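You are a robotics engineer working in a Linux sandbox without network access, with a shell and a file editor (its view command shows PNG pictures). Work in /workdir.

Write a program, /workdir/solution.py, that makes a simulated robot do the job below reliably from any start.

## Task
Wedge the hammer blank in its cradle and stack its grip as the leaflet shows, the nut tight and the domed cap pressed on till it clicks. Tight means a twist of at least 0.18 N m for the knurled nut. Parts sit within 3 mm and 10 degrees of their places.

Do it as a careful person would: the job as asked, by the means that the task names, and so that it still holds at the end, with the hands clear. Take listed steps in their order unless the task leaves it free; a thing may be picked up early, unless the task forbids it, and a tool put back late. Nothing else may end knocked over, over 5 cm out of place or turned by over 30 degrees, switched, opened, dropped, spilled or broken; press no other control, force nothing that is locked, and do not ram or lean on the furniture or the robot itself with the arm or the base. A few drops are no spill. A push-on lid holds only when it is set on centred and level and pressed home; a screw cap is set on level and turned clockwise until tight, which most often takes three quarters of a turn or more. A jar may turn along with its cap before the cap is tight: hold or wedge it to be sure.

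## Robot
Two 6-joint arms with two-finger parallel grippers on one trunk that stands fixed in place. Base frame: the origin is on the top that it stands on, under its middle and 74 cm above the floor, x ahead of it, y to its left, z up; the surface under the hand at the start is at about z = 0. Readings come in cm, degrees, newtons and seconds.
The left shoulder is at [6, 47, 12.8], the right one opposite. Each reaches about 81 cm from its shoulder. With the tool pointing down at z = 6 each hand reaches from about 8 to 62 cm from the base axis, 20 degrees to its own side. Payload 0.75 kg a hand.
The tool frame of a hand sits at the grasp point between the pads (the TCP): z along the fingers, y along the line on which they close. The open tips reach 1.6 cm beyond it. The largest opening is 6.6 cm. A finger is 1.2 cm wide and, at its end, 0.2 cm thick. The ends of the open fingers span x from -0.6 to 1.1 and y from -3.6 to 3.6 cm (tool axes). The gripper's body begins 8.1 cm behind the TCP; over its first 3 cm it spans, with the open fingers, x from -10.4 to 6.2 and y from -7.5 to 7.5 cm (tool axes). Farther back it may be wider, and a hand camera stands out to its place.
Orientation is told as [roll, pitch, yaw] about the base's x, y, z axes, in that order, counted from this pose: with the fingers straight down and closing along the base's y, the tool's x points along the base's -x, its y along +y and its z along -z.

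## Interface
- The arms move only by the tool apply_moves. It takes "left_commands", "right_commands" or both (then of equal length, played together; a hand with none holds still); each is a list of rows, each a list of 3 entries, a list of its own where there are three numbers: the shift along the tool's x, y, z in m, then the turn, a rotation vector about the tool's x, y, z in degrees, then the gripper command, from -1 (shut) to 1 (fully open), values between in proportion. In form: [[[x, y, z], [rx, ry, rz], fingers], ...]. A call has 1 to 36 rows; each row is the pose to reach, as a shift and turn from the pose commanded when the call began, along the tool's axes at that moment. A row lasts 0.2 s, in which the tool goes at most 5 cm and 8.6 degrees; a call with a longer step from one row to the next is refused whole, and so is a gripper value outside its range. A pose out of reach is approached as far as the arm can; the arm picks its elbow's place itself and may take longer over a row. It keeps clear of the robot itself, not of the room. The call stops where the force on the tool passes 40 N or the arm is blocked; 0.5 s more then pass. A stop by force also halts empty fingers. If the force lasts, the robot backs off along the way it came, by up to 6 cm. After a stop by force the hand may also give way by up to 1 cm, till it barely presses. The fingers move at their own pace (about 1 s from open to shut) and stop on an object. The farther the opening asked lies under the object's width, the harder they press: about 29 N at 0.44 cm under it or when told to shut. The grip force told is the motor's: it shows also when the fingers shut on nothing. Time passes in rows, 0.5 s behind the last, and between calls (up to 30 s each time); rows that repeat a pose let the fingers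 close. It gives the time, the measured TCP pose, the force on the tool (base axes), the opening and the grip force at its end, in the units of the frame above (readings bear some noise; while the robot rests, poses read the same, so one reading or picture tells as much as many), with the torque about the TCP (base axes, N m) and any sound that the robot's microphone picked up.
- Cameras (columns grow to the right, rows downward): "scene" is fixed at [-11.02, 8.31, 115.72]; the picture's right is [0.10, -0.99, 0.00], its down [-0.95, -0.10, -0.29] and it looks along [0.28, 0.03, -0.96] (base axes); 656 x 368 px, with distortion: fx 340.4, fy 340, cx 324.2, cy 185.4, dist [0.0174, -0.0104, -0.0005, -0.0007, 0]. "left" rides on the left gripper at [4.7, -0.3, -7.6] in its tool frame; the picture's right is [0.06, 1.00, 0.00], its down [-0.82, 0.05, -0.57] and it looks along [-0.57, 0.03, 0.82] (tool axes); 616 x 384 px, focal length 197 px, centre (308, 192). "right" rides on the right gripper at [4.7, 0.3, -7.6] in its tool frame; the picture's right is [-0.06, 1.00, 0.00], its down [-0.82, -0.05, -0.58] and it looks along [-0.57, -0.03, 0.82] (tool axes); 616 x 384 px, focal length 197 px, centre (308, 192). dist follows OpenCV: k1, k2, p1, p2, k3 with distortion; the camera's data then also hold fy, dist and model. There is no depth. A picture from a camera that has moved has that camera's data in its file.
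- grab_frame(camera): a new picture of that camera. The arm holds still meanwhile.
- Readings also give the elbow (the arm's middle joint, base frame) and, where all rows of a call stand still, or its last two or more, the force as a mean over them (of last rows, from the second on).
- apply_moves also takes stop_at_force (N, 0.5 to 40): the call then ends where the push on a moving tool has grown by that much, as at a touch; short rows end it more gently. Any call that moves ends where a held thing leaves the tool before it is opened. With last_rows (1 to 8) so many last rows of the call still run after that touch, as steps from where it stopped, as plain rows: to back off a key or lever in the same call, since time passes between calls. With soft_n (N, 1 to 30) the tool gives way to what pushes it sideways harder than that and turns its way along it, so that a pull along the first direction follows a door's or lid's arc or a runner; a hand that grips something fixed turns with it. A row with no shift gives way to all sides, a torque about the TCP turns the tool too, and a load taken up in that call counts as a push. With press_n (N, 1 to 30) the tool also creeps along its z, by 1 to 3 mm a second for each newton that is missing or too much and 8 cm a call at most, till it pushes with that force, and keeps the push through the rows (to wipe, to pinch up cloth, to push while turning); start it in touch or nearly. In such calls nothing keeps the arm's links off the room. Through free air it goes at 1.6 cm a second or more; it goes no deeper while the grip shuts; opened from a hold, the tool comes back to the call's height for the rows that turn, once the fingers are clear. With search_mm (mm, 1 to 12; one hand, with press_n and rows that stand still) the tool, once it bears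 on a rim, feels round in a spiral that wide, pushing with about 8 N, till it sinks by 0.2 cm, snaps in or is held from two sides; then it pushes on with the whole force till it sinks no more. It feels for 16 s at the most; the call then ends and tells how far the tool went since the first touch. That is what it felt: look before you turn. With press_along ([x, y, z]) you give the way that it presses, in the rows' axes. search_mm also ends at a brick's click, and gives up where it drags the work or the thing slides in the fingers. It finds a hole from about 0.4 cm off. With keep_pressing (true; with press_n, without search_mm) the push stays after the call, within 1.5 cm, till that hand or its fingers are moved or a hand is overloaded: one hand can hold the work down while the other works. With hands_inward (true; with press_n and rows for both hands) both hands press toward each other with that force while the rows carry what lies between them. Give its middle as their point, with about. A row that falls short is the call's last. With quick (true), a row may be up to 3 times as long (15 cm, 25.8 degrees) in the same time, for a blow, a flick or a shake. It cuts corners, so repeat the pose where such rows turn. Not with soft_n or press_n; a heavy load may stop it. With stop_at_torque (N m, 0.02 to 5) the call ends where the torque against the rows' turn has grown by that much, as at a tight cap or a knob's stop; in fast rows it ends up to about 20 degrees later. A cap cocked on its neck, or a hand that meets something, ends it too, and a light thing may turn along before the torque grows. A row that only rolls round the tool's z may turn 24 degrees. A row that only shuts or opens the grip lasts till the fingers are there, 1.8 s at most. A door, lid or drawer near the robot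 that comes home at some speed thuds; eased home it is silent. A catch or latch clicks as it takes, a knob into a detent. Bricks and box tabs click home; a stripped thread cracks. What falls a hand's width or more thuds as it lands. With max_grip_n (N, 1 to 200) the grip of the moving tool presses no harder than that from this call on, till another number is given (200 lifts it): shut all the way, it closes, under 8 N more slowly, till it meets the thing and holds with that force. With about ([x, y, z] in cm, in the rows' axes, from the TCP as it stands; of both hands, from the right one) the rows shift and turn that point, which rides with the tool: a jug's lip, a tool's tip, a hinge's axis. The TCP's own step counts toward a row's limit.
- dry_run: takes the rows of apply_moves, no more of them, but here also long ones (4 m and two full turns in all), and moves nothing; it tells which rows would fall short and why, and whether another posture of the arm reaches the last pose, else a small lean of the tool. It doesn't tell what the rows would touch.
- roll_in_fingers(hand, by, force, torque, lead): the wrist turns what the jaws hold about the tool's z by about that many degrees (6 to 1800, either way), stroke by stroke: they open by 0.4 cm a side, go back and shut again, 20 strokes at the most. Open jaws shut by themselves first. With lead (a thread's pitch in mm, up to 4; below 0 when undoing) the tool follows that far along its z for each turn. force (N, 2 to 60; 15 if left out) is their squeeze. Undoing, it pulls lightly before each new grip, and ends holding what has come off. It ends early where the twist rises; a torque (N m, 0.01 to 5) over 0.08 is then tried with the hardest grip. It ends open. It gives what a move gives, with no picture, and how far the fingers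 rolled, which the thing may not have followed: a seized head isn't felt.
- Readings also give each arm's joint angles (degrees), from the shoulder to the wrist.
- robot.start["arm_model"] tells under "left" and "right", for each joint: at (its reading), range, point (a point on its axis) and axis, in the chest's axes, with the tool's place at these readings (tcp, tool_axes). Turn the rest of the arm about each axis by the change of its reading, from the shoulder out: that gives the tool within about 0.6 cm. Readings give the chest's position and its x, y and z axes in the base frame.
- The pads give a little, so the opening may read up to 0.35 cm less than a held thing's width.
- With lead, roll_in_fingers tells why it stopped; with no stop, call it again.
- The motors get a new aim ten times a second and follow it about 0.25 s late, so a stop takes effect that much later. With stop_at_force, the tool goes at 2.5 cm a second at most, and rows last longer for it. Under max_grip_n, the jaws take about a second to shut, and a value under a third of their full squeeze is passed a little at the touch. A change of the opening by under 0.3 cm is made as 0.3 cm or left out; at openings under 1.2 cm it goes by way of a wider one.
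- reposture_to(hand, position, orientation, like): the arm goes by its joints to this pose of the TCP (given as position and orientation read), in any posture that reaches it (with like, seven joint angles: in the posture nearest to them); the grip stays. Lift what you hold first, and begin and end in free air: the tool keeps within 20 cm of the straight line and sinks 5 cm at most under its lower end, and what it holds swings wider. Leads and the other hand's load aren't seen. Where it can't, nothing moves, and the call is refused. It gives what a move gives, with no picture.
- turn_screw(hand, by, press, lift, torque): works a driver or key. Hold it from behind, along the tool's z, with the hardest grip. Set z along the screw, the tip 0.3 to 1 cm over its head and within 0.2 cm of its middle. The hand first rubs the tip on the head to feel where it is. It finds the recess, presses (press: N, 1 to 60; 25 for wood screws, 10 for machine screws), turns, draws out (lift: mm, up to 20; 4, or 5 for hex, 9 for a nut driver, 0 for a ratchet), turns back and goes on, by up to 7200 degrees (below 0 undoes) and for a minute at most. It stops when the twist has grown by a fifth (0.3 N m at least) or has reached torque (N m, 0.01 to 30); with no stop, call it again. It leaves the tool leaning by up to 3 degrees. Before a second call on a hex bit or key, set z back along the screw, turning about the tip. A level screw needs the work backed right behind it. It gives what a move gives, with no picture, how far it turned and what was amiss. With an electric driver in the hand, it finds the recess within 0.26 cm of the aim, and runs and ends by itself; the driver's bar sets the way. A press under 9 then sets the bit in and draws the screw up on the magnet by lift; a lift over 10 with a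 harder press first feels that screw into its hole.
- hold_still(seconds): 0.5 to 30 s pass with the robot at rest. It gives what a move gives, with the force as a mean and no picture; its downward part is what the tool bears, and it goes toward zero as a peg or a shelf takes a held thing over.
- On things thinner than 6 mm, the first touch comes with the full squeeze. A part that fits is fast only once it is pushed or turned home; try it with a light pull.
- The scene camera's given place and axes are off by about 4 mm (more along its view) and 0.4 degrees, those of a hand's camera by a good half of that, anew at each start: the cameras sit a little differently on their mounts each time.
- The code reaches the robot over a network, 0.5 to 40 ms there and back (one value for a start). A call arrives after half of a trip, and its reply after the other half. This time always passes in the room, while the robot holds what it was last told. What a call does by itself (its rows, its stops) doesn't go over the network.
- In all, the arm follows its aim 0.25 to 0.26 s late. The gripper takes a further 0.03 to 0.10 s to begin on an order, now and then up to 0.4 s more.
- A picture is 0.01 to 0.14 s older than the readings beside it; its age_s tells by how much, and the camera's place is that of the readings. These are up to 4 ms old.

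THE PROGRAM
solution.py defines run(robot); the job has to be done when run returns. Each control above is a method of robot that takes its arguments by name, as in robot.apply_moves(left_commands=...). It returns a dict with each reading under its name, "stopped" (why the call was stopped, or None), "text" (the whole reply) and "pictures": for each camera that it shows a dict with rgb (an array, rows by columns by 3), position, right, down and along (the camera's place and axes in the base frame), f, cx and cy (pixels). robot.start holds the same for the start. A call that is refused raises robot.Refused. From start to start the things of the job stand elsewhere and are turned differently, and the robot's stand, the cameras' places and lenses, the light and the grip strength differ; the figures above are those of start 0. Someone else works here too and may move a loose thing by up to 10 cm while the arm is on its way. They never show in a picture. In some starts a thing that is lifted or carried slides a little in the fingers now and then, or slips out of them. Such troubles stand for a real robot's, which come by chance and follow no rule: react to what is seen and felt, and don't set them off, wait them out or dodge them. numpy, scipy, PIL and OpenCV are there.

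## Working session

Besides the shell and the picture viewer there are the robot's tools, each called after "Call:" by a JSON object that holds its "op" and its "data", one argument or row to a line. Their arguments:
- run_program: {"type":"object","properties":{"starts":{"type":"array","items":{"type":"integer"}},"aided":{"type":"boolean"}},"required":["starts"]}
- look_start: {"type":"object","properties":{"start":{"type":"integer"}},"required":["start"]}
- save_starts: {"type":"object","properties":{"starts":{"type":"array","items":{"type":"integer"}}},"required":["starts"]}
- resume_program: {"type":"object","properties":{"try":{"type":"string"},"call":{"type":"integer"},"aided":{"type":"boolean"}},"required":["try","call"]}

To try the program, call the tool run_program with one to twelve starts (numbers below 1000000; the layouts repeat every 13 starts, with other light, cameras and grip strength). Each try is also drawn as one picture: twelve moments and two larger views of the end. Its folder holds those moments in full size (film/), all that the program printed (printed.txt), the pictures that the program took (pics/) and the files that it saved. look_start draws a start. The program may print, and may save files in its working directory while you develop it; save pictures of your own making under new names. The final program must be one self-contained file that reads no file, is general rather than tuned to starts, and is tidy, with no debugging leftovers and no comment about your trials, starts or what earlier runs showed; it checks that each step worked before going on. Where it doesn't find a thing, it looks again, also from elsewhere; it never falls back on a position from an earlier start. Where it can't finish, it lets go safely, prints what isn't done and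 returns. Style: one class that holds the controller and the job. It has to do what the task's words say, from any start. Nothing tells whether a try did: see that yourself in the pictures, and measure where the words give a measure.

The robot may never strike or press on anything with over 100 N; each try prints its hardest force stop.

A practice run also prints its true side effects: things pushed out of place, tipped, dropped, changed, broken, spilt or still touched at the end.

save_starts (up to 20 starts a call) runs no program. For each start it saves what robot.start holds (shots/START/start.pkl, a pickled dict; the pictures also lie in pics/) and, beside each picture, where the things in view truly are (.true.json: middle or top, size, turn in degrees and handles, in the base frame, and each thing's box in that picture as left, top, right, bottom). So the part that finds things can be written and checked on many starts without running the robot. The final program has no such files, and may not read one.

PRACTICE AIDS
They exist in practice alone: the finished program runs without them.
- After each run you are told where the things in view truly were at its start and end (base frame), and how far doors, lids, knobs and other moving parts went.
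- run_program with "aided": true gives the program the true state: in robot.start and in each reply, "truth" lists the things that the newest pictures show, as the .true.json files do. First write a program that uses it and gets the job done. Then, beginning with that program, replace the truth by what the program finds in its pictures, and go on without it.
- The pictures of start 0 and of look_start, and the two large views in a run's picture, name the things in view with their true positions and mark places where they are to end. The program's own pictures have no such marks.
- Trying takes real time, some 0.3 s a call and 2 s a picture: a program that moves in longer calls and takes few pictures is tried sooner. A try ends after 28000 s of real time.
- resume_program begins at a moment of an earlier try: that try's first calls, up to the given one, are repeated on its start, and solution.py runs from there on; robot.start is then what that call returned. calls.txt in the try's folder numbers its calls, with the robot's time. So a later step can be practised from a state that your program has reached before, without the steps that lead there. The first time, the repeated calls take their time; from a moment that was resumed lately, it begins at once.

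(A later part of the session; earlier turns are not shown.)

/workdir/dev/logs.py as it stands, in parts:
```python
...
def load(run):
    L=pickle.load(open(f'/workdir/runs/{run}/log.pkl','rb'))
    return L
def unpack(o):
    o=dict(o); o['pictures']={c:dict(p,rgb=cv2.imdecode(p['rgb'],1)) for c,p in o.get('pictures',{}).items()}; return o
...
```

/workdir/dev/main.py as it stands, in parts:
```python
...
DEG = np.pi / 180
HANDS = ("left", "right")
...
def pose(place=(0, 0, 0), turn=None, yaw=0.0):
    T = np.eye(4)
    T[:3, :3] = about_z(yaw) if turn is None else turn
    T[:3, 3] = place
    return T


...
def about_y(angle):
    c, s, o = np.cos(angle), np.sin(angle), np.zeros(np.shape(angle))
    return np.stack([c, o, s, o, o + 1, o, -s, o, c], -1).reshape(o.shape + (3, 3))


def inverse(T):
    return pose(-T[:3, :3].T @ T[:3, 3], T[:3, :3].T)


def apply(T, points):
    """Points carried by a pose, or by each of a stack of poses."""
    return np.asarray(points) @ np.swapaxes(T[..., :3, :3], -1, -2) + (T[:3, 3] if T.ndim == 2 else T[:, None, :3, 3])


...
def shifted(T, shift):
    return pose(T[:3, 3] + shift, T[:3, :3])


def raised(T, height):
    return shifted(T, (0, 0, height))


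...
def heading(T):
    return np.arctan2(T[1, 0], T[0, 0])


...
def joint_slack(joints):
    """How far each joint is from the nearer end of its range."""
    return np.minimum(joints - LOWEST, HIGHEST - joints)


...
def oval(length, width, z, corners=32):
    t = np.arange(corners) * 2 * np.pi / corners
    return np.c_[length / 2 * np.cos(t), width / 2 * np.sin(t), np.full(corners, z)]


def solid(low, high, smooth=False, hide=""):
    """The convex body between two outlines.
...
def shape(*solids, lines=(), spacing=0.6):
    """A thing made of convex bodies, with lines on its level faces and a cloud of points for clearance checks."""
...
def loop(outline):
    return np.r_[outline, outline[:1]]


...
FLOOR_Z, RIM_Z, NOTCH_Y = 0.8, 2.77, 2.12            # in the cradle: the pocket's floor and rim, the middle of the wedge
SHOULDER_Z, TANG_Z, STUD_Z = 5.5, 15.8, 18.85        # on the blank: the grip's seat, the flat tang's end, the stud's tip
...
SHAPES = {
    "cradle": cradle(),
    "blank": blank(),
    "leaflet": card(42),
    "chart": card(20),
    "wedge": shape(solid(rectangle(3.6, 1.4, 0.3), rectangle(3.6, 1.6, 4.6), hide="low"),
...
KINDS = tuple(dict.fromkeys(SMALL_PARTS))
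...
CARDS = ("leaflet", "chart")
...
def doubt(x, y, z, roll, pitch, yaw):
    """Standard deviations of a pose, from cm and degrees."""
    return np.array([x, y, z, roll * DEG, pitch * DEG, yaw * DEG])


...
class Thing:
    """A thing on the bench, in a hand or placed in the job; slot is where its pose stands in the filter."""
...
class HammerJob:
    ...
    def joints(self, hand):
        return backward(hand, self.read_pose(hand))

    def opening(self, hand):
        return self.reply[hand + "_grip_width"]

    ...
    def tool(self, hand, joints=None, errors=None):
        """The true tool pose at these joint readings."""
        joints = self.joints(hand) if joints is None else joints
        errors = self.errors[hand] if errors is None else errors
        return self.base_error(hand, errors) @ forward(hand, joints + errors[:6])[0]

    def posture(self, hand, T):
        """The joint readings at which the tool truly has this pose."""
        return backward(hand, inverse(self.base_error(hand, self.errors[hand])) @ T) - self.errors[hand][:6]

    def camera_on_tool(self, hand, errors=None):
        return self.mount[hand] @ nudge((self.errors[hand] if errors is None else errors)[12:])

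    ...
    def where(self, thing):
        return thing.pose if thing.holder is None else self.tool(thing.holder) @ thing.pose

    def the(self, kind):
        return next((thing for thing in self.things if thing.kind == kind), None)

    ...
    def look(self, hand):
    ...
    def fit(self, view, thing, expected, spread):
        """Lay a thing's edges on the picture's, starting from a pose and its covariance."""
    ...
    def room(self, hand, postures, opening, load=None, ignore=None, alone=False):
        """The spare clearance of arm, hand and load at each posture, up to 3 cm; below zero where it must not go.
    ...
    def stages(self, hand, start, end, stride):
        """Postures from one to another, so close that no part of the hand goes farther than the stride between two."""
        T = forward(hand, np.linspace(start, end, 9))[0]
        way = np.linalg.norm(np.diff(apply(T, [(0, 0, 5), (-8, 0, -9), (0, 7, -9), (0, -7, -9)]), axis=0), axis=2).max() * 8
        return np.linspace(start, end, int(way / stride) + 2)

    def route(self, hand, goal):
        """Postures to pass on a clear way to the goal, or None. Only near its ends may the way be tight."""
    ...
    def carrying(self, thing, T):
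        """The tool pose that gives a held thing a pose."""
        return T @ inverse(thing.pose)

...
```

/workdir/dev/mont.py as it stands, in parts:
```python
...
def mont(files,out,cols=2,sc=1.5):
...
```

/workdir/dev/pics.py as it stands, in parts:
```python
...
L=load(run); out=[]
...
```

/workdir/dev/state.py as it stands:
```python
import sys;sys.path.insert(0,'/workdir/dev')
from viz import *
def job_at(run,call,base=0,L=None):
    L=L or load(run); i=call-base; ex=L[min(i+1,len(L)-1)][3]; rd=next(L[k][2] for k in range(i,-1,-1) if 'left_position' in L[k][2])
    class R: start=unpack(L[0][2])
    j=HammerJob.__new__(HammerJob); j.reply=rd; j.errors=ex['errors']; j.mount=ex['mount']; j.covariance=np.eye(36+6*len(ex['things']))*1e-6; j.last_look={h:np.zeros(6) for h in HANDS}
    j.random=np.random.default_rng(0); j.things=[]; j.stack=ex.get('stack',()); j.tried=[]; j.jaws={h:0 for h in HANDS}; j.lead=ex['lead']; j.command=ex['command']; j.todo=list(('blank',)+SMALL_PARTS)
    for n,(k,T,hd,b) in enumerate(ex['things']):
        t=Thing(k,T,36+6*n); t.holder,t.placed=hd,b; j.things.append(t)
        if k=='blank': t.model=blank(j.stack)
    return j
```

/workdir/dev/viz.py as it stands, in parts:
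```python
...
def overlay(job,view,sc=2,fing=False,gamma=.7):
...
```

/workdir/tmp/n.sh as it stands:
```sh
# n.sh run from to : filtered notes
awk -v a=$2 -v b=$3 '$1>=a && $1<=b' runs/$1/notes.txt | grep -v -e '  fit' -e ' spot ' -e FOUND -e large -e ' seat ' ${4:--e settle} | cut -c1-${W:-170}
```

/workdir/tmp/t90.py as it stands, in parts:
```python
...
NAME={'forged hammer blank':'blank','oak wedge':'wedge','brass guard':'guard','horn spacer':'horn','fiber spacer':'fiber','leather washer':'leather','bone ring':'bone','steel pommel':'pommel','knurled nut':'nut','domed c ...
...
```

View /workdir/tmp/a.png

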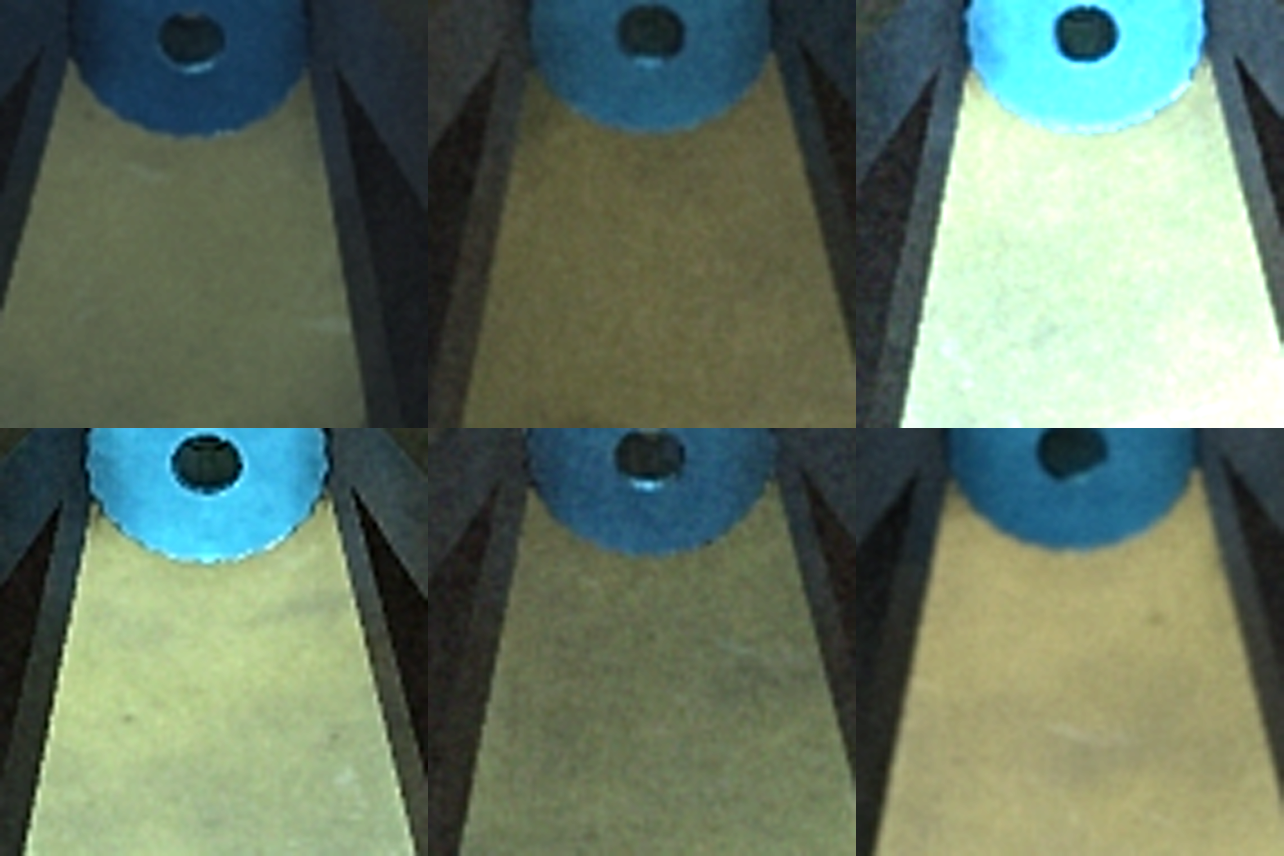

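```bash
cd /workdir && cat > tmp/t92.py <<'EOF'
import sys,glob,pickle;sys.path.insert(0,'/workdir/dev')
from state import *
from collections import defaultdict
S=defaultdict(list)
for run in sorted(glob.glob('runs/042_*')):
    run=run[5:]; L=load(run); cnt=defaultdict(int)
    for i,(n,kw,o,ex) in enumerate(L[:-1]):
        if n!='grab_frame' or 'truth' not in o: continue
        th=L[i+1][3].get('things',[]); h=kw['camera']
        held=[t for t in th if t[2]==h and t[0] in KINDS and t[0]!='wedge']
        if not held: continue
        j=job_at(run,i,L=L); t=j.held(h); b=j.the('blank')
        W=j.where(t); c=apply(W,t.model.middle); tip=apply(b.pose,(0,0,STUD_Z))
        if np.linalg.norm(c-tip)>3.5 or cnt[t.kind]>=3: continue
        tb=[x for x in o['truth'] if NAME.get(x['name'])=='blank']; tt=[x for x in o['truth'] if NAME.get(x['name'])==t.kind and x['centre'][2]>19]
        if not tb or not tt: continue
        cnt[t.kind]+=1
        ttip=np.array([*tb[0]['centre'][:2],19.65]); tc=np.array(tt[0]['centre'])
        class R:
            @staticmethod
            def grab_frame(camera): return unpack(o)
        j.robot=R; v=j.look(h); j.robot=None
        v.image=v.image.astype(np.float16)
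        true_mid=apply(inverse(j.tool(h)),tip+tc-ttip)
        S[t.kind].append(dict(run=run,i=i,view=v,mid=true_mid,T=t.pose,errors=j.errors,mount=j.mount,size=tt[0]['size'],reply={k:x for k,x in j.reply.items() if k not in('pictures','truth')}))
pickle.dump(dict(S),open('tmp/held.pkl','wb'))
print({k:len(v) for k,v in S.items()})
EOF
python tmp/t92.py
cat > tmp/t93.py <<'EOF'
import sys,glob,pickle;sys.path.insert(0,'/workdir/dev')
from state import *
S=pickle.load(open('tmp/held.pkl','rb'))
def test(kind,model):
    E=[]
    for d in S[kind]:
        j=HammerJob.__new__(HammerJob); j.errors=d['errors']; j.mount=d['mount']; j.reply=d['reply']; j.things=[]; j.random=np.random.default_rng(0)
        v=SimpleNamespace(**vars(d['view'])); v.image=v.image.astype(np.float32)
        T=d['T']
        if kind=='nut': T=pose(T[:3,3],about_y(np.pi))
        T=shifted(T,d['mid']-apply(T,SHAPES[kind].middle))
        t=Thing(kind,T); t.model=model; C=j.camera_on_tool(v.hand)
        f=j.fit(v,t,inverse(C)@T,np.diag(doubt(.3,.3,.3,3,4,3)**2))
        U=C@f.seen
        E.append(np.r_[apply(U,SHAPES[kind].middle)-d['mid'],np.degrees(np.arcsin(U[0,2]))-np.degrees(np.arcsin(T[0,2])),f.match])
    E=np.array(E); return E.mean(0),E.std(0)
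if __name__=='__main__':
    for k in S: print(k,*test(k,SHAPES[k]))
    for D in (2.64,2.58,2.54,2.5):
      for z0,z1 in ((0,1.2),(0.05,1.15),(0.1,1.2),(0.1,1.1)):
        for H in (.72,.8):
            m=shape(solid(oval(D,D,z0),oval(D,D,z1),True),lines=[loop(oval(H,H,1.2,16))])
            print(D,z0,z1,H,*test('nut',m))
EOF
python tmp/t93.py
```

```text
{'guard': 20, 'horn': 30, 'fiber': 30, 'leather': 30, 'bone': 22, 'pommel': 21, 'nut': 28, 'cap': 19}
guard [ 0.09 -0.02 -0.18 -0.22  0.8 ] [0.08 0.07 0.05 0.48 0.03]
horn [ 0.06 -0.01 -0.    0.01  0.77] [0.05 0.06 0.09 0.59 0.05]
fiber [ 0.08 -0.01 -0.06 -0.01  0.75] [0.07 0.04 0.08 0.37 0.04]
leather [ 0.07 -0.02 -0.01 -0.02  0.78] [0.04 0.04 0.04 0.06 0.04]
bone [ 0.1  -0.01 -0.03 -0.33  0.79] [0.07 0.04 0.06 0.61 0.03]
pommel [ 0.07 -0.   -0.02 -0.37  0.75] [0.08 0.04 0.07 0.96 0.05]
nut [-0.2  -0.01  0.34  1.91  0.8 ] [0.1  0.06 0.11 1.69 0.05]
cap [ 0.02 -0.01 -0.08  0.42  0.87] [0.07 0.07 0.14 0.59 0.07]
2.64 0 1.2 0.72 [-0.2  -0.01  0.34  1.91  0.8 ] [0.1  0.06 0.11 1.69 0.05]
2.64 0 1.2 0.8 [-0.22 -0.01  0.36  1.39  0.81] [0.08 0.06 0.06 0.93 0.04]
2.64 0.05 1.15 0.72 [-0.17 -0.01  0.25  1.34  0.83] [0.08 0.06 0.06 1.7  0.03]
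2.64 0.05 1.15 0.8 [-0.18 -0.01  0.26  0.69  0.84] [0.08 0.06 0.05 1.12 0.03]
2.64 0.1 1.2 0.72 [-0.17 -0.01  0.3   1.33  0.83] [0.08 0.06 0.06 1.69 0.03]
2.64 0.1 1.2 0.8 [-0.17 -0.01  0.3   0.65  0.84] [0.08 0.06 0.05 1.28 0.04]
2.64 0.1 1.1 0.72 [-0.12 -0.01  0.14  0.61  0.83] [0.08 0.06 0.06 2.04 0.02]
2.64 0.1 1.1 0.8 [-0.12 -0.01  0.14  0.42  0.82] [0.08 0.06 0.05 1.77 0.03]
2.58 0 1.2 0.72 [-0.12 -0.01  0.19  2.04  0.8 ] [0.08 0.06 0.07 0.95 0.04]
2.58 0 1.2 0.8 [-0.12 -0.01  0.19  1.86  0.8 ] [0.08 0.06 0.06 1.07 0.04]
2.58 0.05 1.15 0.72 [-0.08 -0.01  0.09  0.84  0.83] [0.08 0.06 0.06 0.91 0.03]
2.58 0.05 1.15 0.8 [-0.08 -0.01  0.09  0.97  0.82] [0.08 0.06 0.06 1.11 0.03]
2.58 0.1 1.2 0.72 [-0.08 -0.01  0.13  1.1   0.83] [0.08 0.06 0.06 1.18 0.04]
2.58 0.1 1.2 0.8 [-0.08 -0.01  0.13  0.8   0.83] [0.08 0.06 0.06 1.06 0.03]
2.58 0.1 1.1 0.72 [-0.03 -0.   -0.02  1.15  0.82] [0.08 0.06 0.06 2.1  0.03]
2.58 0.1 1.1 0.8 [-0.03 -0.   -0.03  0.44  0.81] [0.08 0.06 0.06 1.76 0.03]
2.54 0 1.2 0.72 [-0.06 -0.01  0.07  2.05  0.8 ] [0.08 0.06 0.07 0.9  0.04]
2.54 0 1.2 0.8 [-0.06 -0.01  0.07  1.87  0.79] [0.08 0.06 0.06 0.96 0.03]
2.54 0.05 1.15 0.72 [-0.02 -0.   -0.03  1.26  0.83] [0.08 0.06 0.06 1.08 0.03]
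2.54 0.05 1.15 0.8 [-0.02 -0.01 -0.03  1.16  0.81] [0.08 0.06 0.06 1.01 0.03]
2.54 0.1 1.2 0.72 [-0.01 -0.01  0.02  1.56  0.83] [0.08 0.06 0.06 1.56 0.04]
2.54 0.1 1.2 0.8 [-0.02 -0.    0.02  0.84  0.82] [0.08 0.06 0.06 0.86 0.03]
2.54 0.1 1.1 0.72 [ 0.03 -0.   -0.13  0.7   0.83] [0.08 0.06 0.06 1.69 0.02]
2.54 0.1 1.1 0.8 [ 0.03 -0.   -0.14  0.45  0.81] [0.08 0.06 0.06 1.59 0.03]
2.5 0 1.2 0.72 [ 0.01 -0.   -0.05  2.39  0.8 ] [0.08 0.06 0.07 0.96 0.04]
2.5 0 1.2 0.8 [ 0.01 -0.   -0.05  2.12  0.78] [0.08 0.06 0.07 0.88 0.03]
2.5 0.05 1.15 0.72 [ 0.05 -0.   -0.14  1.68  0.82] [0.08 0.06 0.06 1.26 0.03]
2.5 0.05 1.15 0.8 [ 0.05 -0.   -0.14  1.35  0.8 ] [0.08 0.06 0.06 1.   0.02]
2.5 0.1 1.2 0.72 [ 0.05 -0.   -0.09  1.42  0.83] [0.08 0.05 0.06 0.97 0.04]
2.5 0.1 1.2 0.8 [ 0.05 -0.   -0.09  1.12  0.81] [0.08 0.06 0.06 0.86 0.02]
2.5 0.1 1.1 0.72 [ 0.09 -0.   -0.24  1.1   0.82] [0.08 0.05 0.06 1.79 0.02]
2.5 0.1 1.1 0.8 [ 0.09 -0.   -0.24  0.5   0.8 ] [0.08 0.06 0.06 1.27 0.02]
```

```bash
cd /workdir && W=140 sh tmp/n.sh 042_start82 30 330 | grep -v recognise | head -120
```

```text
31 74s trip blank left berth 0.10
37 83s width blank 0.58 0.58
46 100s blank in [ 0.08 -0.04  2.28  1.46  2.2   0.18]
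54 114s blank in [ 0.15 -0.21  2.7   1.    1.74 -0.32]
59 125s blank in [ 0.18 -0.02  2.18  1.54  2.21 -0.03]
60 127s lowered 0.29
63 131s confirm blank True [0.04 0.03 0.  ] [([18.0, 3.0, 10.2], -90.0, [8.5, 2.6, 18.8])]
63 131s CHECKPOINT 01wedge
66 137s trip wedge right berth 1.86
72 147s width wedge 3.48 3.60
78 167s SLID wedge 0.53 0.83 [ 0.04 -0.31 -0.42] [-14.25  -0.35  -0.11]
79 169s ready [-0.06 -0.01  0.43]
80 171s down [-0.02 -0.32 -0.61]
81 173s deep [-0.07 -0.23 -0.99]
82 175s lowered 1.59
82 175s SETBACK the wedge sticks in its notch
88 188s SLID wedge 0.59 0.78 [ 0.02 -0.03  0.51] [ 2.74 -0.13  0.6 ]
121 258s CHECKPOINT 01wedge
123 288s trip wedge right bench 6.13
131 302s width wedge 3.48 3.60
134 306s SETBACK the right arm has no clear way
140 322s SLID wedge 0.69 0.83 [-0.09 -0.01 -0.36] [ 2.43  1.15 -0.57]
174 394s CHECKPOINT 01wedge
176 422s trip wedge right berth 2.18
184 435s width wedge 3.48 3.60
192 463s ready [-0.01  0.05  0.16]
193 465s down [0.08 0.02 0.08]
194 471s rubbed [ 0.11 -0.02  0.07]
197 473s ready [ 0.05 -0.05  0.43]
198 475s down [ 0.04 -0.02  0.04]
199 481s rubbed [ 0.03 -0.04  0.04]
203 484s ready [0.02 0.01 0.12]
204 486s down [ 0.03 -0.01  0.04]
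205 492s rubbed [ 0.1  -0.1   0.05]
208 494s ready [0.1  0.03 0.44]
209 496s down [ 0.04 -0.15  0.04]
210 501s rubbed [ 0.09 -0.08  0.05]
212 503s ready [-0.07 -0.07  0.33]
213 505s down [ 0.1   0.12 -0.  ]
214 510s rubbed [ 0.09  0.21 -0.03]
219 515s ready [ 0.19 -0.05  0.52]
220 517s down [ 0.11 -0.12  0.06]
221 522s rubbed [ 0.03 -0.19  0.04]
226 527s ready [-0.11 -0.11  0.17]
227 529s down [-0.01 -0.1   0.04]
228 534s rubbed [ 0.07 -0.2   0.03]
230 535s ready [ 0.02 -0.04  0.47]
231 538s down [ 0.01 -0.05  0.02]
232 543s rubbed [ 0.07 -0.1   0.04]
232 543s SETBACK the wedge does not go onto the cradle
235 546s SLID wedge 0.70 0.82 [ 0.03 -0.3  -0.18] [-10.93   0.18  -0.92]
270 623s CHECKPOINT 01wedge
272 651s trip wedge right berth 2.27
276 661s SLID wedge 0.55 0.71 [ 0.03 -0.27 -0.06] [-3.26 -0.23 -0.66]
280 666s width wedge 3.48 3.60
288 681s ready [0.1  0.21 0.4 ]
289 683s down [-0.02 -0.09 -0.4 ]
290 685s deep [-0.05 -0.08 -0.46]
291 687s lowered 1.23
295 692s confirm wedge True [ 0.   -0.1  -0.07] [([20.0, 3.1, 3.1], 90.0, [3.6, 1.6, 4.6])]
295 692s CHECKPOINT 02guard
297 693s trip guard right berth 2.71
304 708s width guard 2.88 3.00
313 723s ready [-0.2   0.    0.14]
314 725s down [-0.08  0.05 -0.64]
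315 726s deep [-0.09 -0.03 -1.11]
316 730s lowered 0.31
317 731s lowered 0.34
320 735s confirm guard True [0.08 0.01 0.11] [([18.0, 3.0, 6.7], 89.0, [4.0, 3.0, 0.8])]
320 735s CHECKPOINT 03horn
323 741s trip horn left berth 0.92
```

```bash
cd /workdir && python dev/pics.py 042_start82 3 2.0 200,410,120,330 74-84 191-192 231-236 && python - <<'EOF'
import sys;sys.path.insert(0,'/workdir/dev')
from state import *
run='042_start82';L=load(run)
for i in list(range(66,90))+list(range(184,200))+list(range(228,238))+list(range(280,296)):
    if L[i][0]!='grab_frame': continue
    o=L[i][2]; j=job_at(run,i,L=L); w=j.the('wedge'); W=j.where(w)
    t=[t for t in o['truth'] if 'wedge' in t['name'] or 'blank' in t['name']]
    print(i,[(a['centre'],a['size'],a['yaw']) for a in t], apply(W,w.model.middle).round(2), W[:3,2].round(2),'in',w.pose[:3,3].round(2),w.pose[:3,2].round(2))
EOF
```

```text
68 [([18.0, 3.0, 10.2], [8.5, 2.6, 18.8], -90.0), ([28.5, -13.6, 2.3], [3.6, 1.6, 4.6], -110.0)] [ 29.1  -13.45   2.3 ] [-0. -0.  1.] in [ 29.1  -13.45  -0.  ] [-0. -0.  1.]
70 [([18.0, 3.0, 10.2], [8.5, 2.6, 18.8], -90.0), ([28.5, -13.6, 2.3], [3.6, 1.6, 4.6], -110.0)] [ 29.1  -13.44   2.3 ] [-0. -0.  1.] in [ 29.1  -13.44  -0.  ] [-0. -0.  1.]
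74 [([18.0, 3.0, 10.2], [8.5, 2.6, 18.8], -90.0), ([26.4, -12.9, 4.9], [3.6, 1.6, 4.6], -109.0)] [ 27.11 -12.78   4.9 ] [0.01 0.01 1.  ] in [2.76 0.02 3.78] [-0.71 -0.   -0.7 ]
78 [([18.0, 3.0, 10.2], [8.5, 2.6, 18.8], -90.0), ([20.1, 3.0, 5.3], [3.6, 1.6, 4.6], 89.0)] [20.59  3.08  4.83] [-0.24 -0.    0.97] in [ 3.27 -0.02  3.87] [-0.86  0.   -0.51]
85 [([17.9, 3.0, 10.2], [8.5, 2.6, 18.8], -90.0), ([20.6, 2.9, 6.3], [3.6, 1.6, 4.6], 90.0)] [20.91  3.13  5.94] [ 0.03 -0.02  1.  ] in [ 3.24 -0.02  3.89] [-0.86  0.   -0.51]
88 [([17.9, 3.0, 10.2], [8.5, 2.6, 18.8], -90.0), ([24.8, -15.3, 6.1], [3.6, 1.6, 4.6], 31.0)] [ 25.4  -14.94   6.22] [-0.   -0.05  1.  ] in [ 2.81 -0.04  3.6 ] [-0.84  0.   -0.55]
186 [([17.9, 3.0, 10.2], [8.5, 2.6, 18.8], -90.0), ([22.6, -15.3, 5.1], [3.6, 1.6, 4.6], -91.0)] [ 23.39 -15.21   5.02] [ 0.06 -0.01  1.  ] in [ 2.98 -0.    3.7 ] [-0.75 -0.02 -0.66]
190 [([17.9, 3.0, 10.2], [8.5, 2.6, 18.8], -90.0), ([20.4, 3.0, 5.4], [3.6, 1.6, 4.6], 90.0)] [20.7   3.07  5.32] [ 0.   -0.01  1.  ] in [2.96 0.05 3.73] [-0.74 -0.   -0.67]
196 [([17.9, 3.0, 10.2], [8.5, 2.6, 18.8], -90.0), ([20.3, 3.0, 5.2], [3.6, 1.6, 4.6], 89.0)] [20.6   3.08  5.14] [0.   0.01 1.  ] in [2.95 0.06 3.75] [-0.74 -0.01 -0.67]
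230 [([17.9, 3.0, 10.2], [8.5, 2.6, 18.8], -90.0), ([20.4, 3.0, 5.6], [3.6, 1.6, 4.6], 87.0)] [20.7   3.13  5.55] [-0. -0.  1.] in [2.95 0.08 3.76] [-0.74 -0.01 -0.67]
235 [([17.9, 3.0, 10.2], [8.5, 2.6, 18.8], -90.0), ([20.5, 3.0, 15.3], [3.6, 1.6, 4.6], 87.0)] [20.55  3.17 15.04] [-0.19 -0.01  0.98] in [3.28 0.03 3.66] [-0.86 -0.   -0.51]
237 [([17.9, 3.0, 10.2], [8.5, 2.6, 18.8], -90.0), ([24.6, -15.6, 5.5], [3.6, 1.6, 4.6], 29.0)] [ 24.97 -15.06   5.26] [-0.01  0.    1.  ] in [3.27 0.02 3.66] [-0.86 -0.   -0.51]
282 [([17.9, 3.0, 10.2], [8.5, 2.6, 18.8], -90.0), ([25.3, -16.8, 5.2], [3.6, 1.6, 4.6], 29.0)] [ 25.76 -16.61   5.09] [-0.06  0.1   0.99] in [3.2  0.01 3.71] [-0.75 -0.   -0.67]
285 [([17.9, 3.0, 10.2], [8.5, 2.6, 18.8], -90.0), ([20.3, 3.0, 5.4], [3.6, 1.6, 4.6], 89.0)] [20.83  3.1   5.41] [0.02 0.   1.  ] in [3.16 0.   3.68] [-0.73 -0.01 -0.68]
295 [([17.9, 3.0, 10.2], [8.5, 2.6, 18.8], -90.0), ([20.0, 3.1, 3.1], [3.6, 1.6, 4.6], 90.0)] [20.43  3.1   3.03] [-0.07  0.    1.  ] in [20.59  3.09  0.74] [-0.07  0.    1.  ]
```

View /workdir/tmp/a.png

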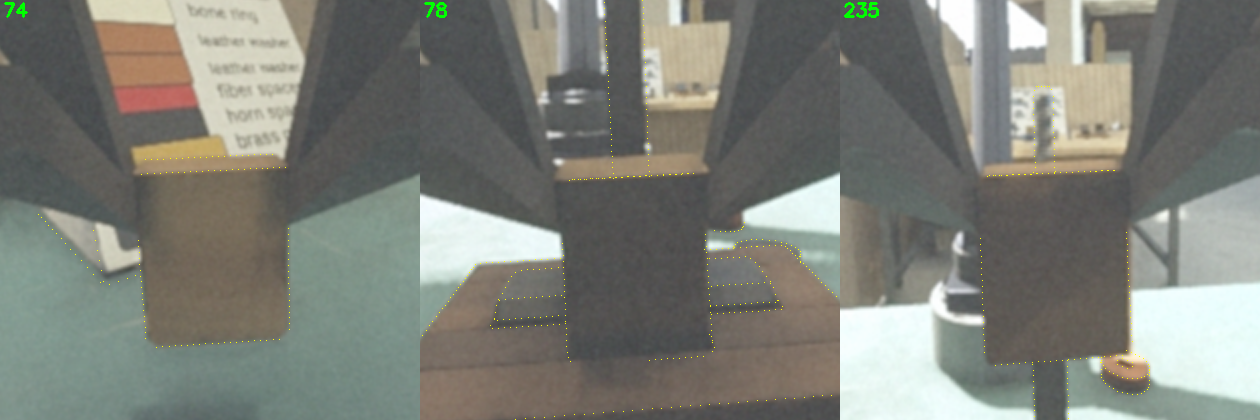

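```bash
cd /workdir && awk '$1>=66 && $1<=90 || $1>=184 && $1<=198 || $1>=280 && $1<=290' runs/042_start82/notes.txt | grep -e '  fit' -e SLID | grep -e wedge -e cradle | cut -c1-140; cat > tmp/t94.py <<'EOF'
import sys;sys.path.insert(0,'/workdir/dev')
from state import *
run='042_start82';L=load(run); out=[]
for i,k in ((78,76),(190,190),(285,285)):
    j=job_at(run,i,L=L); w=j.the('wedge'); w.pose=job_at(run,k,L=L).the('wedge').pose; o=L[i][2]
    class R:
        @staticmethod
        def grab_frame(camera): return unpack(o)
    j.robot=R; v=j.look('right'); im=overlay(j,v,3.4,gamma=.55); out.append(im[int(170*3.4):int(330*3.4),int(235*3.4):int(360*3.4)])
    print(i,j.the('cradle').pose[:3,3],j.the('blank').pose[:3,3])
mont(out,'/workdir/tmp/a.png',3,1)
EOF
python tmp/t94.py; grep -h "SLID" runs/042_*/notes.txt | cut -c1-120
```

```text
68 142s   fit wedge 0.76 98 1 [ 0.11  0.02 -0.06] [-0.02  0.07  0.9 ]
70 144s   fit wedge 0.83 120 1 [ 0.01  0.06 -0.02] [-0.03  0.07  0.16]
74 149s   fit wedge 0.92 104 1 [-0.01  0.09 -0.02] [-0.38  0.04  0.21]
78 167s SLID wedge 0.53 0.83 [ 0.04 -0.31 -0.42] [-14.25  -0.35  -0.11]
78 167s   fit wedge 0.83 82 0 [-0.    0.01 -0.  ] [-0.06  0.01 -0.05]
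78 167s   fit cradle 0.79 271 1 [ 0.01  0.06 -0.03] [ 0.04  0.01 -0.03]
85 178s   fit wedge 0.79 103 3 [-0.    0.04  0.02] [ 0.08  0.13 -1.61]
85 178s   fit cradle 0.88 248 1 [-0.01 -0.01  0.03] [ 0.03  0.06 -0.07]
88 188s SLID wedge 0.59 0.78 [ 0.02 -0.03  0.51] [ 2.74 -0.13  0.6 ]
88 188s   fit wedge 0.79 99 0 [-0. -0. -0.] [-0.06  0.05  0.2 ]
88 188s   fit cradle 0.80 53 0 [-0.   -0.03 -0.  ] [-0.06  0.03  0.01]
186 437s   fit wedge 0.62 109 3 [ 0.01 -0.05 -0.04] [-3.46  0.78 -0.36]
186 437s   fit cradle 0.87 57 0 [ 0.02  0.01 -0.01] [ 0.    0.01 -0.  ]
190 461s   fit wedge 0.75 109 2 [-0.06  0.07 -0.02] [ 0.45 -0.61  1.38]
190 461s   fit cradle 0.86 255 1 [-0.05 -0.01  0.01] [ 0.08  0.09 -0.05]
196 472s   fit wedge 0.76 109 0 [-0.    0.05 -0.01] [0.06 0.03 0.18]
196 472s   fit cradle 0.85 269 2 [-0.01 -0.02  0.03] [ 0.05  0.04 -0.03]
282 668s   fit wedge 0.79 114 5 [-0.   -0.17 -0.06] [-2.96  0.15  0.47]
282 668s   fit cradle 0.66 34 1 [-0.01  0.02 -0.03] [-0.01 -0.02 -0.01]
285 677s   fit wedge 0.68 112 3 [0.01 0.02 0.04] [ 1.08  0.08 -0.39]
285 677s   fit cradle 0.88 252 0 [ 0.01 -0.02 -0.01] [ 0.04  0.06 -0.03]
78 [18.59  3.14  0.  ] [18.62  3.14  0.8 ]
190 [18.55  3.15  0.  ] [18.6   3.13  0.8 ]
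285 [18.55  3.09  0.  ] [18.6   3.13  0.8 ]
323 610s SLID leather 0.69 0.87 [ 0.13  0.01 -0.08] [ 0.24 -0.03 -0.6 ]
78 165s SLID wedge 0.74 0.85 [ 0.02 -0.34 -0.44] [-10.2   -0.26  -0.1 ]
362 658s SLID blank 0.45 0.71 [-0.07 -0.05  0.06] [ 0.6  -3.56 -0.42]
450 861s SLID blank 0.32 0.67 [ 0.05 -0.05 -0.1 ] [-0.66  3.49  2.56]
564 1053s SLID nut 0.63 0.81 [0.14 0.08 0.19] [-0.23  0.24  0.2 ]
585 994s SLID nut 0.65 0.75 [-0.03 -0.02  0.03] [-0.06 -1.18  1.13]
78 167s SLID wedge 0.53 0.83 [ 0.04 -0.31 -0.42] [-14.25  -0.35  -0.11]
88 188s SLID wedge 0.59 0.78 [ 0.02 -0.03  0.51] [ 2.74 -0.13  0.6 ]
140 322s SLID wedge 0.69 0.83 [-0.09 -0.01 -0.36] [ 2.43  1.15 -0.57]
235 546s SLID wedge 0.70 0.82 [ 0.03 -0.3  -0.18] [-10.93   0.18  -0.92]
276 661s SLID wedge 0.55 0.71 [ 0.03 -0.27 -0.06] [-3.26 -0.23 -0.66]
340 595s SLID blank 0.74 0.88 [0.23 0.09 0.01] [ 0.3   0.01 -0.91]
414 730s SLID nut 0.70 0.85 [-0.04 -0.02  0.11] [ 1.11 -0.4   0.97]
576 1062s SLID pommel 0.62 0.73 [-0.05  0.    0.02] [-0.02  3.72 -0.75]
608 1089s SLID nut 0.66 0.77 [-0.01 -0.01  0.01] [-1.2  -0.7  -0.69]
279 747s SLID wedge 0.41 0.83 [-0.01 -0.06 -0.56] [-1.21  0.08  0.46]
784 1688s SLID nut 0.65 0.76 [-0.01 -0.01 -0.02] [-0.41 -1.08  0.12]
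```

View /workdir/tmp/a.png

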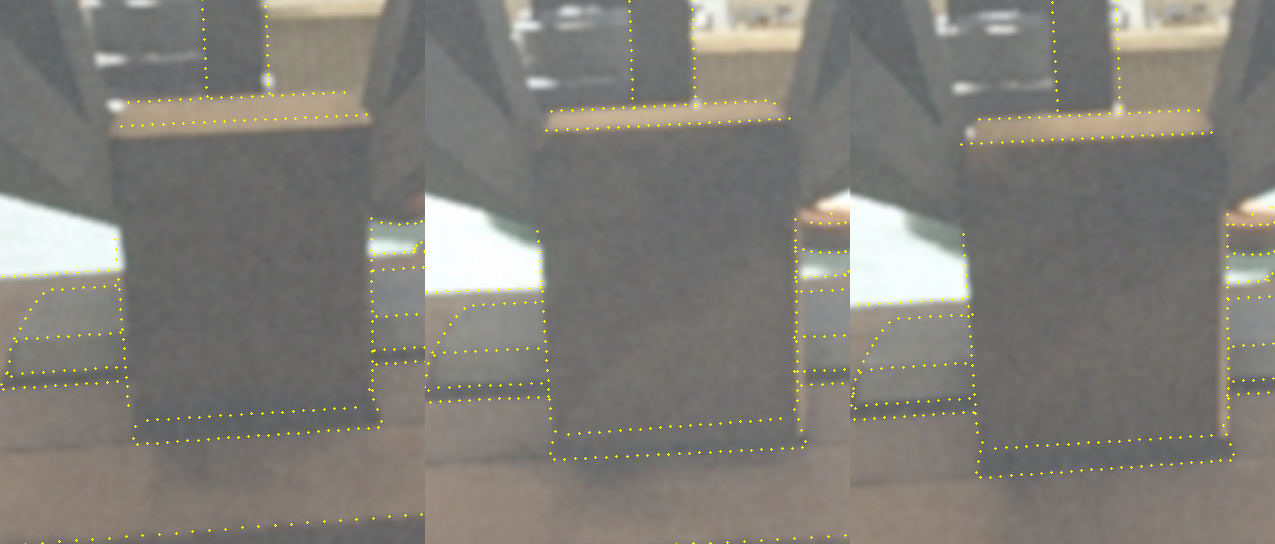

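```bash
cd /workdir && cat > tmp/t95.py <<'EOF'
import sys;sys.path.insert(0,'/workdir/dev')
from state import *
def why(j,hand,q,opening,load):
    all_=j.things; r={'all':j.room(hand,q,opening,load)[0]}
    j.things=[]; r['fixed']=j.room(hand,q,opening,load)[0]
    for t in all_:
        if t.holder is None:
            j.things=[t]; v=j.room(hand,q,opening,load)[0]
            if v<min(r['fixed'],1): r[t.kind]=v
    j.things=all_; return {k:round(float(v),2) for k,v in r.items()}
if __name__=='__main__':
  for run,calls in (('042_start87',(66,117,169,219,272)),('042_start82',(134,))):
    L=load(run)
    for i in calls:
        j=job_at(run,i,L=L); w=j.the('wedge'); h=w.holder; j.jaws={x:0 for x in HANDS}
        c=j.the('cradle'); print(run,i,h,'start',why(j,h,j.joints(h),j.opening(h),w),j.joints(h)/DEG,'in',w.pose[:3,3],w.pose[:3,2])
        for yaw in (0,np.pi):
            T=j.carrying(w,raised(c.pose@pose((0,NOTCH_Y,RIM_Z),yaw=yaw),1.5)); q=j.posture(h,T)
            print('   goal',q/DEG,joint_slack(q).min()/DEG,why(j,h,q,j.opening(h),w))
        print('   ',[(t.kind,t.pose[:2,3].round(1).tolist(),round(heading(t.pose)/DEG)) for t in j.things if t.kind in CARDS+('cradle',)])
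EOF
python tmp/t95.py;  sh tmp/n.sh 042_start87 55 72;  sh tmp/n.sh 042_start87 258 345
```

```text
042_start87 66 right start {'all': 1.73, 'fixed': 1.73} [ 80.59  34.16  92.57 -59.36  77.24 120.46] in [3.47 0.   2.89] [-0.87 -0.   -0.5 ]
   goal [ 93.11  48.33  59.69 -57.42  84.92 103.93] 17.671599177332844 {'all': 0.63, 'fixed': 1.03, 'blank': 0.63}
   goal [  58.55   73.19   11.5    61.51  119.55 -104.84] -12.49544011299783 {'all': 0.07, 'fixed': 3.0, 'cradle': 0.98, 'blank': 0.07}
    [('cradle', [18.3, 7.6], -91), ('leaflet', [41.2, 19.0], 0), ('chart', [40.9, -15.5], 0)]
042_start87 117 right start {'all': 2.14, 'fixed': 2.3} [ 95.7   18.63 116.65 -38.64  86.97 -38.61] in [-2.71 -0.01  3.23] [ 0.82  0.   -0.57]
   goal [ 59.01  72.29  11.31  56.34 118.81  73.53] -12.685003705659138 {'all': -0.03, 'fixed': 3.0, 'cradle': 0.95, 'blank': -0.03}
   goal [ 92.49  47.47  59.4  -52.87  83.65 -77.96] 18.530061903931202 {'all': 0.44, 'fixed': 0.44}
    [('cradle', [18.3, 7.6], -91), ('leaflet', [41.2, 19.0], 0), ('chart', [40.9, -15.5], 0)]
042_start87 169 right start {'all': 2.25, 'fixed': 2.25} [ 96.35  20.35 117.02 -41.66  89.24 142.65] in [3.47 0.01 2.9 ] [-0.87 -0.   -0.5 ]
   goal [ 93.09  48.22  60.14 -57.63  84.68 104.09] 17.77694959148843 {'all': 0.64, 'fixed': 0.96, 'blank': 0.64}
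   goal [  58.49   73.31   11.25   61.29  119.77 -105.28] -12.753292005871197 {'all': 0.06, 'fixed': 3.0, 'cradle': 0.99, 'blank': 0.06}
    [('cradle', [18.3, 7.6], -91), ('leaflet', [41.2, 19.0], 0), ('chart', [40.9, -15.5], 0)]
042_start87 219 right start {'all': 2.31, 'fixed': 2.31} [111.07   8.82 136.15 -54.09  76.67 143.3 ] in [ 3.56 -0.02  3.  ] [-0.87  0.   -0.5 ]
   goal [ 93.17  48.02  60.32 -57.72  84.54 104.44] 17.981279901924804 {'all': 0.64, 'fixed': 0.94, 'blank': 0.64}
   goal [  58.57   73.16   11.31   61.21  120.02 -104.92] -12.688672735737029 {'all': 0.13, 'fixed': 3.0, 'cradle': 0.97, 'blank': 0.13}
    [('cradle', [18.3, 7.6], -91), ('leaflet', [41.2, 19.0], 0), ('chart', [40.9, -15.5], 0)]
042_start87 272 left start {'all': 1.37, 'fixed': 1.37} [-90.22  58.24  47.87  68.17  56.75 -86.42] in [ 3.   -0.01  2.88] [-0.86  0.   -0.5 ]
   goal [ -97.19   22.82  108.9    68.27   75.63 -127.62] 40.38296932565594 {'all': 0.64, 'fixed': 1.94, 'blank': 0.64}
   goal [-51.96  41.4   74.57 -38.44 107.65 135.41] 12.354858812360082 {'all': 0.64, 'fixed': 2.69, 'blank': 0.64}
    [('cradle', [18.3, 7.6], -91), ('leaflet', [41.2, 19.0], 0), ('chart', [40.9, -15.5], 0)]
042_start82 134 right start {'all': 1.71, 'fixed': 2.56} [ 79.48  28.18  96.61 -31.18  85.97 152.52] in [-2.81  0.    3.86] [ 0.75  0.01 -0.67]
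   goal [ 58.32  56.4   37.82  43.67 109.93  64.44] 9.599797193464719 {'all': 0.09, 'fixed': 3.0, 'leaflet': 0.09, 'blank': 0.69}
   goal [ 91.45  36.07  76.16 -49.01  78.1  -72.76] 29.93041228678553 {'all': -0.41, 'fixed': -0.41}
    [('cradle', [18.6, 3.1], -90), ('leaflet', [35.8, 19.6], 0), ('chart', [38.0, -20.2], 15)]
55 115s confirm blank True [-0.07  0.06  0.  ] [([18.1, 8.1, 10.2], -90.0, [8.5, 2.6, 18.8])]
55 115s CHECKPOINT 01wedge
58 121s trip wedge right berth 1.28
60 126s recognise wedge 3.96 [ 3.93 -1.54 -2.27 -2.73 -1.27 -3.61 -3.29 -2.11 -2.68]
65 132s width wedge 3.50 3.60
68 143s SETBACK the right arm has no clear way
259 636s CHECKPOINT 01wedge
261 664s trip wedge left berth 1.86
263 671s recognise wedge 5.74 [ 5.74  0.66 -1.38 -1.55  0.78 -1.79 -0.94 -0.58 -2.92]
271 682s width wedge 3.50 3.60
274 713s SETBACK the left arm has no clear way
279 747s SLID wedge 0.41 0.83 [-0.01 -0.06 -0.56] [-1.21  0.08  0.46]
312 817s CHECKPOINT 01wedge
317 845s trip wedge left berth 1.13
319 853s recognise wedge 4.80 [ 4.8  -1.07 -2.68 -2.47 -1.3  -2.75 -2.84 -1.68 -3.24]
325 862s width wedge 3.50 3.60
334 884s ready [0.02 0.1  0.43]
335 886s down [ 0.01 -0.05 -0.58]
336 888s deep [ 0.03 -0.07 -0.59]
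337 890s lowered 1.09
341 894s confirm wedge True [ 0.02 -0.06  0.02] [([20.1, 7.9, 3.1], -90.0, [3.6, 1.6, 4.6])]
341 894s CHECKPOINT 02guard
344 903s trip guard right berth 2.29
```

```bash
cd /workdir && cat > tmp/t96.py <<'EOF'
import sys,time;sys.path.insert(0,'/workdir/dev');sys.path.insert(0,'/workdir/tmp')
from t95 import *
for run,calls in (('042_start87',(66,272)),):
    L=load(run)
    for i in calls:
        j=job_at(run,i,L=L); w=j.the('wedge'); h=w.holder; j.jaws={x:0 for x in HANDS}
        c=j.the('cradle'); T=j.carrying(w,raised(c.pose@pose((0,NOTCH_Y,RIM_Z)),1.5)); 
        for nm,U in (('goal',T),('start',j.tool(h))):
          for dz in (0,2,4,9,15,21):
            q=j.posture(h,raised(U,dz)); print(i,nm,dz,q/DEG,why(j,h,q,j.opening(h),w))
        t=time.time(); print(j.route(h,j.posture(h,T)),time.time()-t)
        print([round(x,2) for x in j.room(h,j.stages(h,j.joints(h),j.posture(h,T),1.5),j.opening(h),w)])
EOF
python tmp/t96.py
```

```text
66 goal 0 [ 93.11  48.33  59.69 -57.42  84.92 103.93] {'all': 0.63, 'fixed': 1.03, 'blank': 0.63}
66 goal 2 [ 93.1   46.87  58.49 -57.22  86.24 101.62] {'all': 0.68, 'fixed': 1.54, 'blank': 0.68}
66 goal 4 [ 93.09  45.62  56.92 -57.07  87.66  99.17] {'all': 0.86, 'fixed': 2.06, 'blank': 0.86}
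66 goal 9 [ 93.06  43.55  51.1  -56.97  91.63  92.35] {'all': 0.93, 'fixed': 3.0, 'blank': 0.93}
66 goal 15 [ 93.03  44.    38.77 -57.71  97.57  82.05] {'all': 0.94, 'fixed': 3.0, 'blank': 0.94}
66 goal 21 [ 93.    52.26  11.5  -61.16 106.52  64.91] {'all': 3.0, 'fixed': 3.0}
66 start 0 [ 80.59  34.16  92.57 -59.36  77.24 120.46] {'all': 1.73, 'fixed': 1.73}
66 start 2 [ 80.58  31.97  92.   -58.82  78.54 117.97] {'all': 2.14, 'fixed': 3.0}
66 start 4 [ 80.57  29.93  91.18 -58.32  79.91 115.4 ] {'all': 2.05, 'fixed': 3.0}
66 start 9 [ 80.54  25.54  88.   -57.32  83.63 108.73] {'all': 2.2, 'fixed': 3.0}
66 start 15 [ 80.5   21.8   81.94 -56.68  88.56 100.24] {'all': 3.0, 'fixed': 3.0}
66 start 21 [ 80.46  20.01  73.13 -56.8   93.95  91.1 ] {'all': 3.0, 'fixed': 3.0}
None 8.06922173500061
[np.float64(1.73), np.float64(1.23), np.float64(0.52), np.float64(-0.5), np.float64(-1.16), np.float64(-1.93), np.float64(-1.92), np.float64(-1.75), np.float64(-1.09), np.float64(-0.9), np.float64(-0.92), np.float64(-0.57), np.float64(0.37), np.float64(0.63)]
272 goal 0 [ -97.19   22.82  108.9    68.27   75.63 -127.62] {'all': 0.64, 'fixed': 1.94, 'blank': 0.64}
272 goal 2 [ -97.19   20.4   108.06   67.49   77.11 -124.61] {'all': 0.68, 'fixed': 2.75, 'blank': 0.68}
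272 goal 4 [ -97.18   18.16  106.98   66.77   78.65 -121.57] {'all': 0.9, 'fixed': 3.0, 'blank': 0.9}
272 goal 9 [ -97.17   13.38  103.18   65.34   82.78 -113.91] {'all': 0.93, 'fixed': 3.0, 'blank': 0.93}
272 goal 15 [ -97.16    9.35   96.56   64.36   88.1  -104.64] {'all': 0.94, 'fixed': 3.0, 'blank': 0.94}
272 goal 21 [-97.14   7.34  87.59  64.25  93.68 -95.18] {'all': 3.0, 'fixed': 3.0}
272 start 0 [-90.22  58.24  47.87  68.17  56.75 -86.42] {'all': 1.37, 'fixed': 1.37}
272 start 2 [-90.22  56.64  47.07  66.72  57.85 -83.85] {'all': 2.96, 'fixed': 3.0}
272 start 4 [-90.22  55.29  45.82  65.23  59.11 -81.12] {'all': 3.0, 'fixed': 3.0}
272 start 9 [-90.22  53.13  40.35  61.41  63.09 -73.59] {'all': 3.0, 'fixed': 3.0}
272 start 15 [-90.21  54.88  25.49  56.52  70.81 -61.9 ] {'all': 3.0, 'fixed': 3.0}
272 start 21 [-90.21  56.8   10.93  53.6   78.91 -51.76] {'all': 3.0, 'fixed': 3.0}
None 22.81528377532959
[np.float64(1.37), np.float64(1.39), np.float64(1.23), np.float64(0.52), np.float64(0.22), np.float64(-0.18), np.float64(-0.18), np.float64(-0.15), np.float64(0.32), np.float64(0.84), np.float64(0.68), np.float64(0.48), np.float64(-0.05), np.float64(-0.51), np.float64(-0.88), np.float64(-1.12), np.float64(-1.22), np.float64(-1.14), np.float64(-0.89), np.float64(-0.47), np.float64(-0.06), np.float64(-0.52), np.float64(-0.16), np.float64(0.64)]
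```

```bash
cd /workdir && W=150 sh tmp/n.sh 042_start84 30 150 | head -50; echo; W=150 sh tmp/n.sh 042_start84 560 650; grep -h "blank in" runs/042_*/notes.txt | cut -c1-100
```

```text
31 74s trip blank left berth 0.09
38 84s width blank 0.58 0.58
48 102s blank in [ 0.54 -0.07  2.86  1.58  1.11 -0.15]
56 116s blank in [ 0.08 -0.1   2.73  1.24  1.96  0.25]
63 129s blank in [ 0.45 -0.19  2.78  1.49  1.14 -0.33]
71 143s blank in [ 0.54 -0.3   2.79  1.48  1.08 -0.19]
79 157s blank in [ 0.09 -0.15  2.64  1.26  1.06 -0.47]
80 160s SETBACK the head does not go into the pocket
118 234s CHECKPOINT 00blank
120 247s trip blank left berth 0.58
130 259s width blank 0.58 0.58
138 276s blank in [-0.14 -0.03  1.09  1.2   3.19 -0.06]
139 278s lowered 0.20
142 281s confirm blank True [-0.03 -0.    0.  ] [([18.0, -2.0, 10.2], -90.0, [8.5, 2.6, 18.8])]
142 281s CHECKPOINT 01wedge
145 288s trip wedge right berth 2.64
147 293s recognise wedge 8.94 [ 8.95  0.62 -0.74  0.2   2.4  -1.04 -1.19  0.42 -1.24]

560 1035s width pommel 3.10 3.20
568 1050s ready [-0.12 -0.04  0.33]
569 1052s down [ 0.06  0.01 -0.46]
570 1054s deep [-0.04 -0.05 -0.98]
571 1056s lowered 0.62
572 1057s lowered 1.10
573 1059s lowered 1.68
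573 1059s SETBACK the pommel sticks on the tang
576 1062s SLID pommel 0.62 0.73 [-0.05  0.    0.02] [-0.02  3.72 -0.75]
611 1137s CHECKPOINT 12pommel
613 1151s trip pommel left berth 1.04
615 1158s recognise pommel 7.16 [-1.08  2.69  1.37  1.01  1.31  5.04  7.17  0.57  0.2 ]
621 1166s width pommel 3.10 3.20
628 1178s ready [-0.05  0.02  0.31]
629 1180s down [-0.26  0.02 -0.52]
630 1182s deep [-0.09 -0.02 -0.69]
631 1184s lowered 0.34
632 1185s lowered 0.51
635 1188s confirm pommel True [-0.    0.04 -0.06] [([18.0, -2.0, 16.7], -90.0, [4.0, 3.2, 1.0])]
635 1188s CHECKPOINT 13nut
638 1198s trip nut right berth 0.98
640 1203s recognise nut 6.40 [-0.48  3.53 -1.14 -0.7   1.38 -0.76 -1.81  6.47 -2.07]
646 1211s width nut 2.54 2.64
48 101s blank in [0.23 0.02 1.73 1.35 2.02 0.16]
50 107s blank in [ 0.49 -0.27  2.83  1.15  0.96 -0.27]
56 119s blank in [-0.04  0.03  1.53  1.12  2.77  0.04]
48 99s blank in [ 0.13 -0.11  2.63  1.19  1.04 -0.02]
56 113s blank in [ 0.77 -0.02  2.83  1.61  0.58 -0.23]
62 125s blank in [ 0.   -0.04  1.63  1.3   3.23 -0.18]
47 100s blank in [-0.02 -0.07  1.97  1.54  2.52  0.  ]
46 100s blank in [ 0.08 -0.04  2.28  1.46  2.2   0.18]
54 114s blank in [ 0.15 -0.21  2.7   1.    1.74 -0.32]
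59 125s blank in [ 0.18 -0.02  2.18  1.54  2.21 -0.03]
48 100s blank in [ 0.02 -0.08  2.1   1.3   1.91  0.16]
48 102s blank in [ 0.54 -0.07  2.86  1.58  1.11 -0.15]
56 116s blank in [ 0.08 -0.1   2.73  1.24  1.96  0.25]
63 129s blank in [ 0.45 -0.19  2.78  1.49  1.14 -0.33]
71 143s blank in [ 0.54 -0.3   2.79  1.48  1.08 -0.19]
79 157s blank in [ 0.09 -0.15  2.64  1.26  1.06 -0.47]
138 276s blank in [-0.14 -0.03  1.09  1.2   3.19 -0.06]
48 103s blank in [-0.02 -0.01  1.62  1.52  2.65 -0.24]
49 102s blank in [ 0.02 -0.    1.26  1.4   2.96 -0.09]
45 98s blank in [ 0.04 -0.08  2.76  1.28  2.35  0.38]
51 109s blank in [ 0.2   0.08  1.87  1.49  2.39 -0.32]
```

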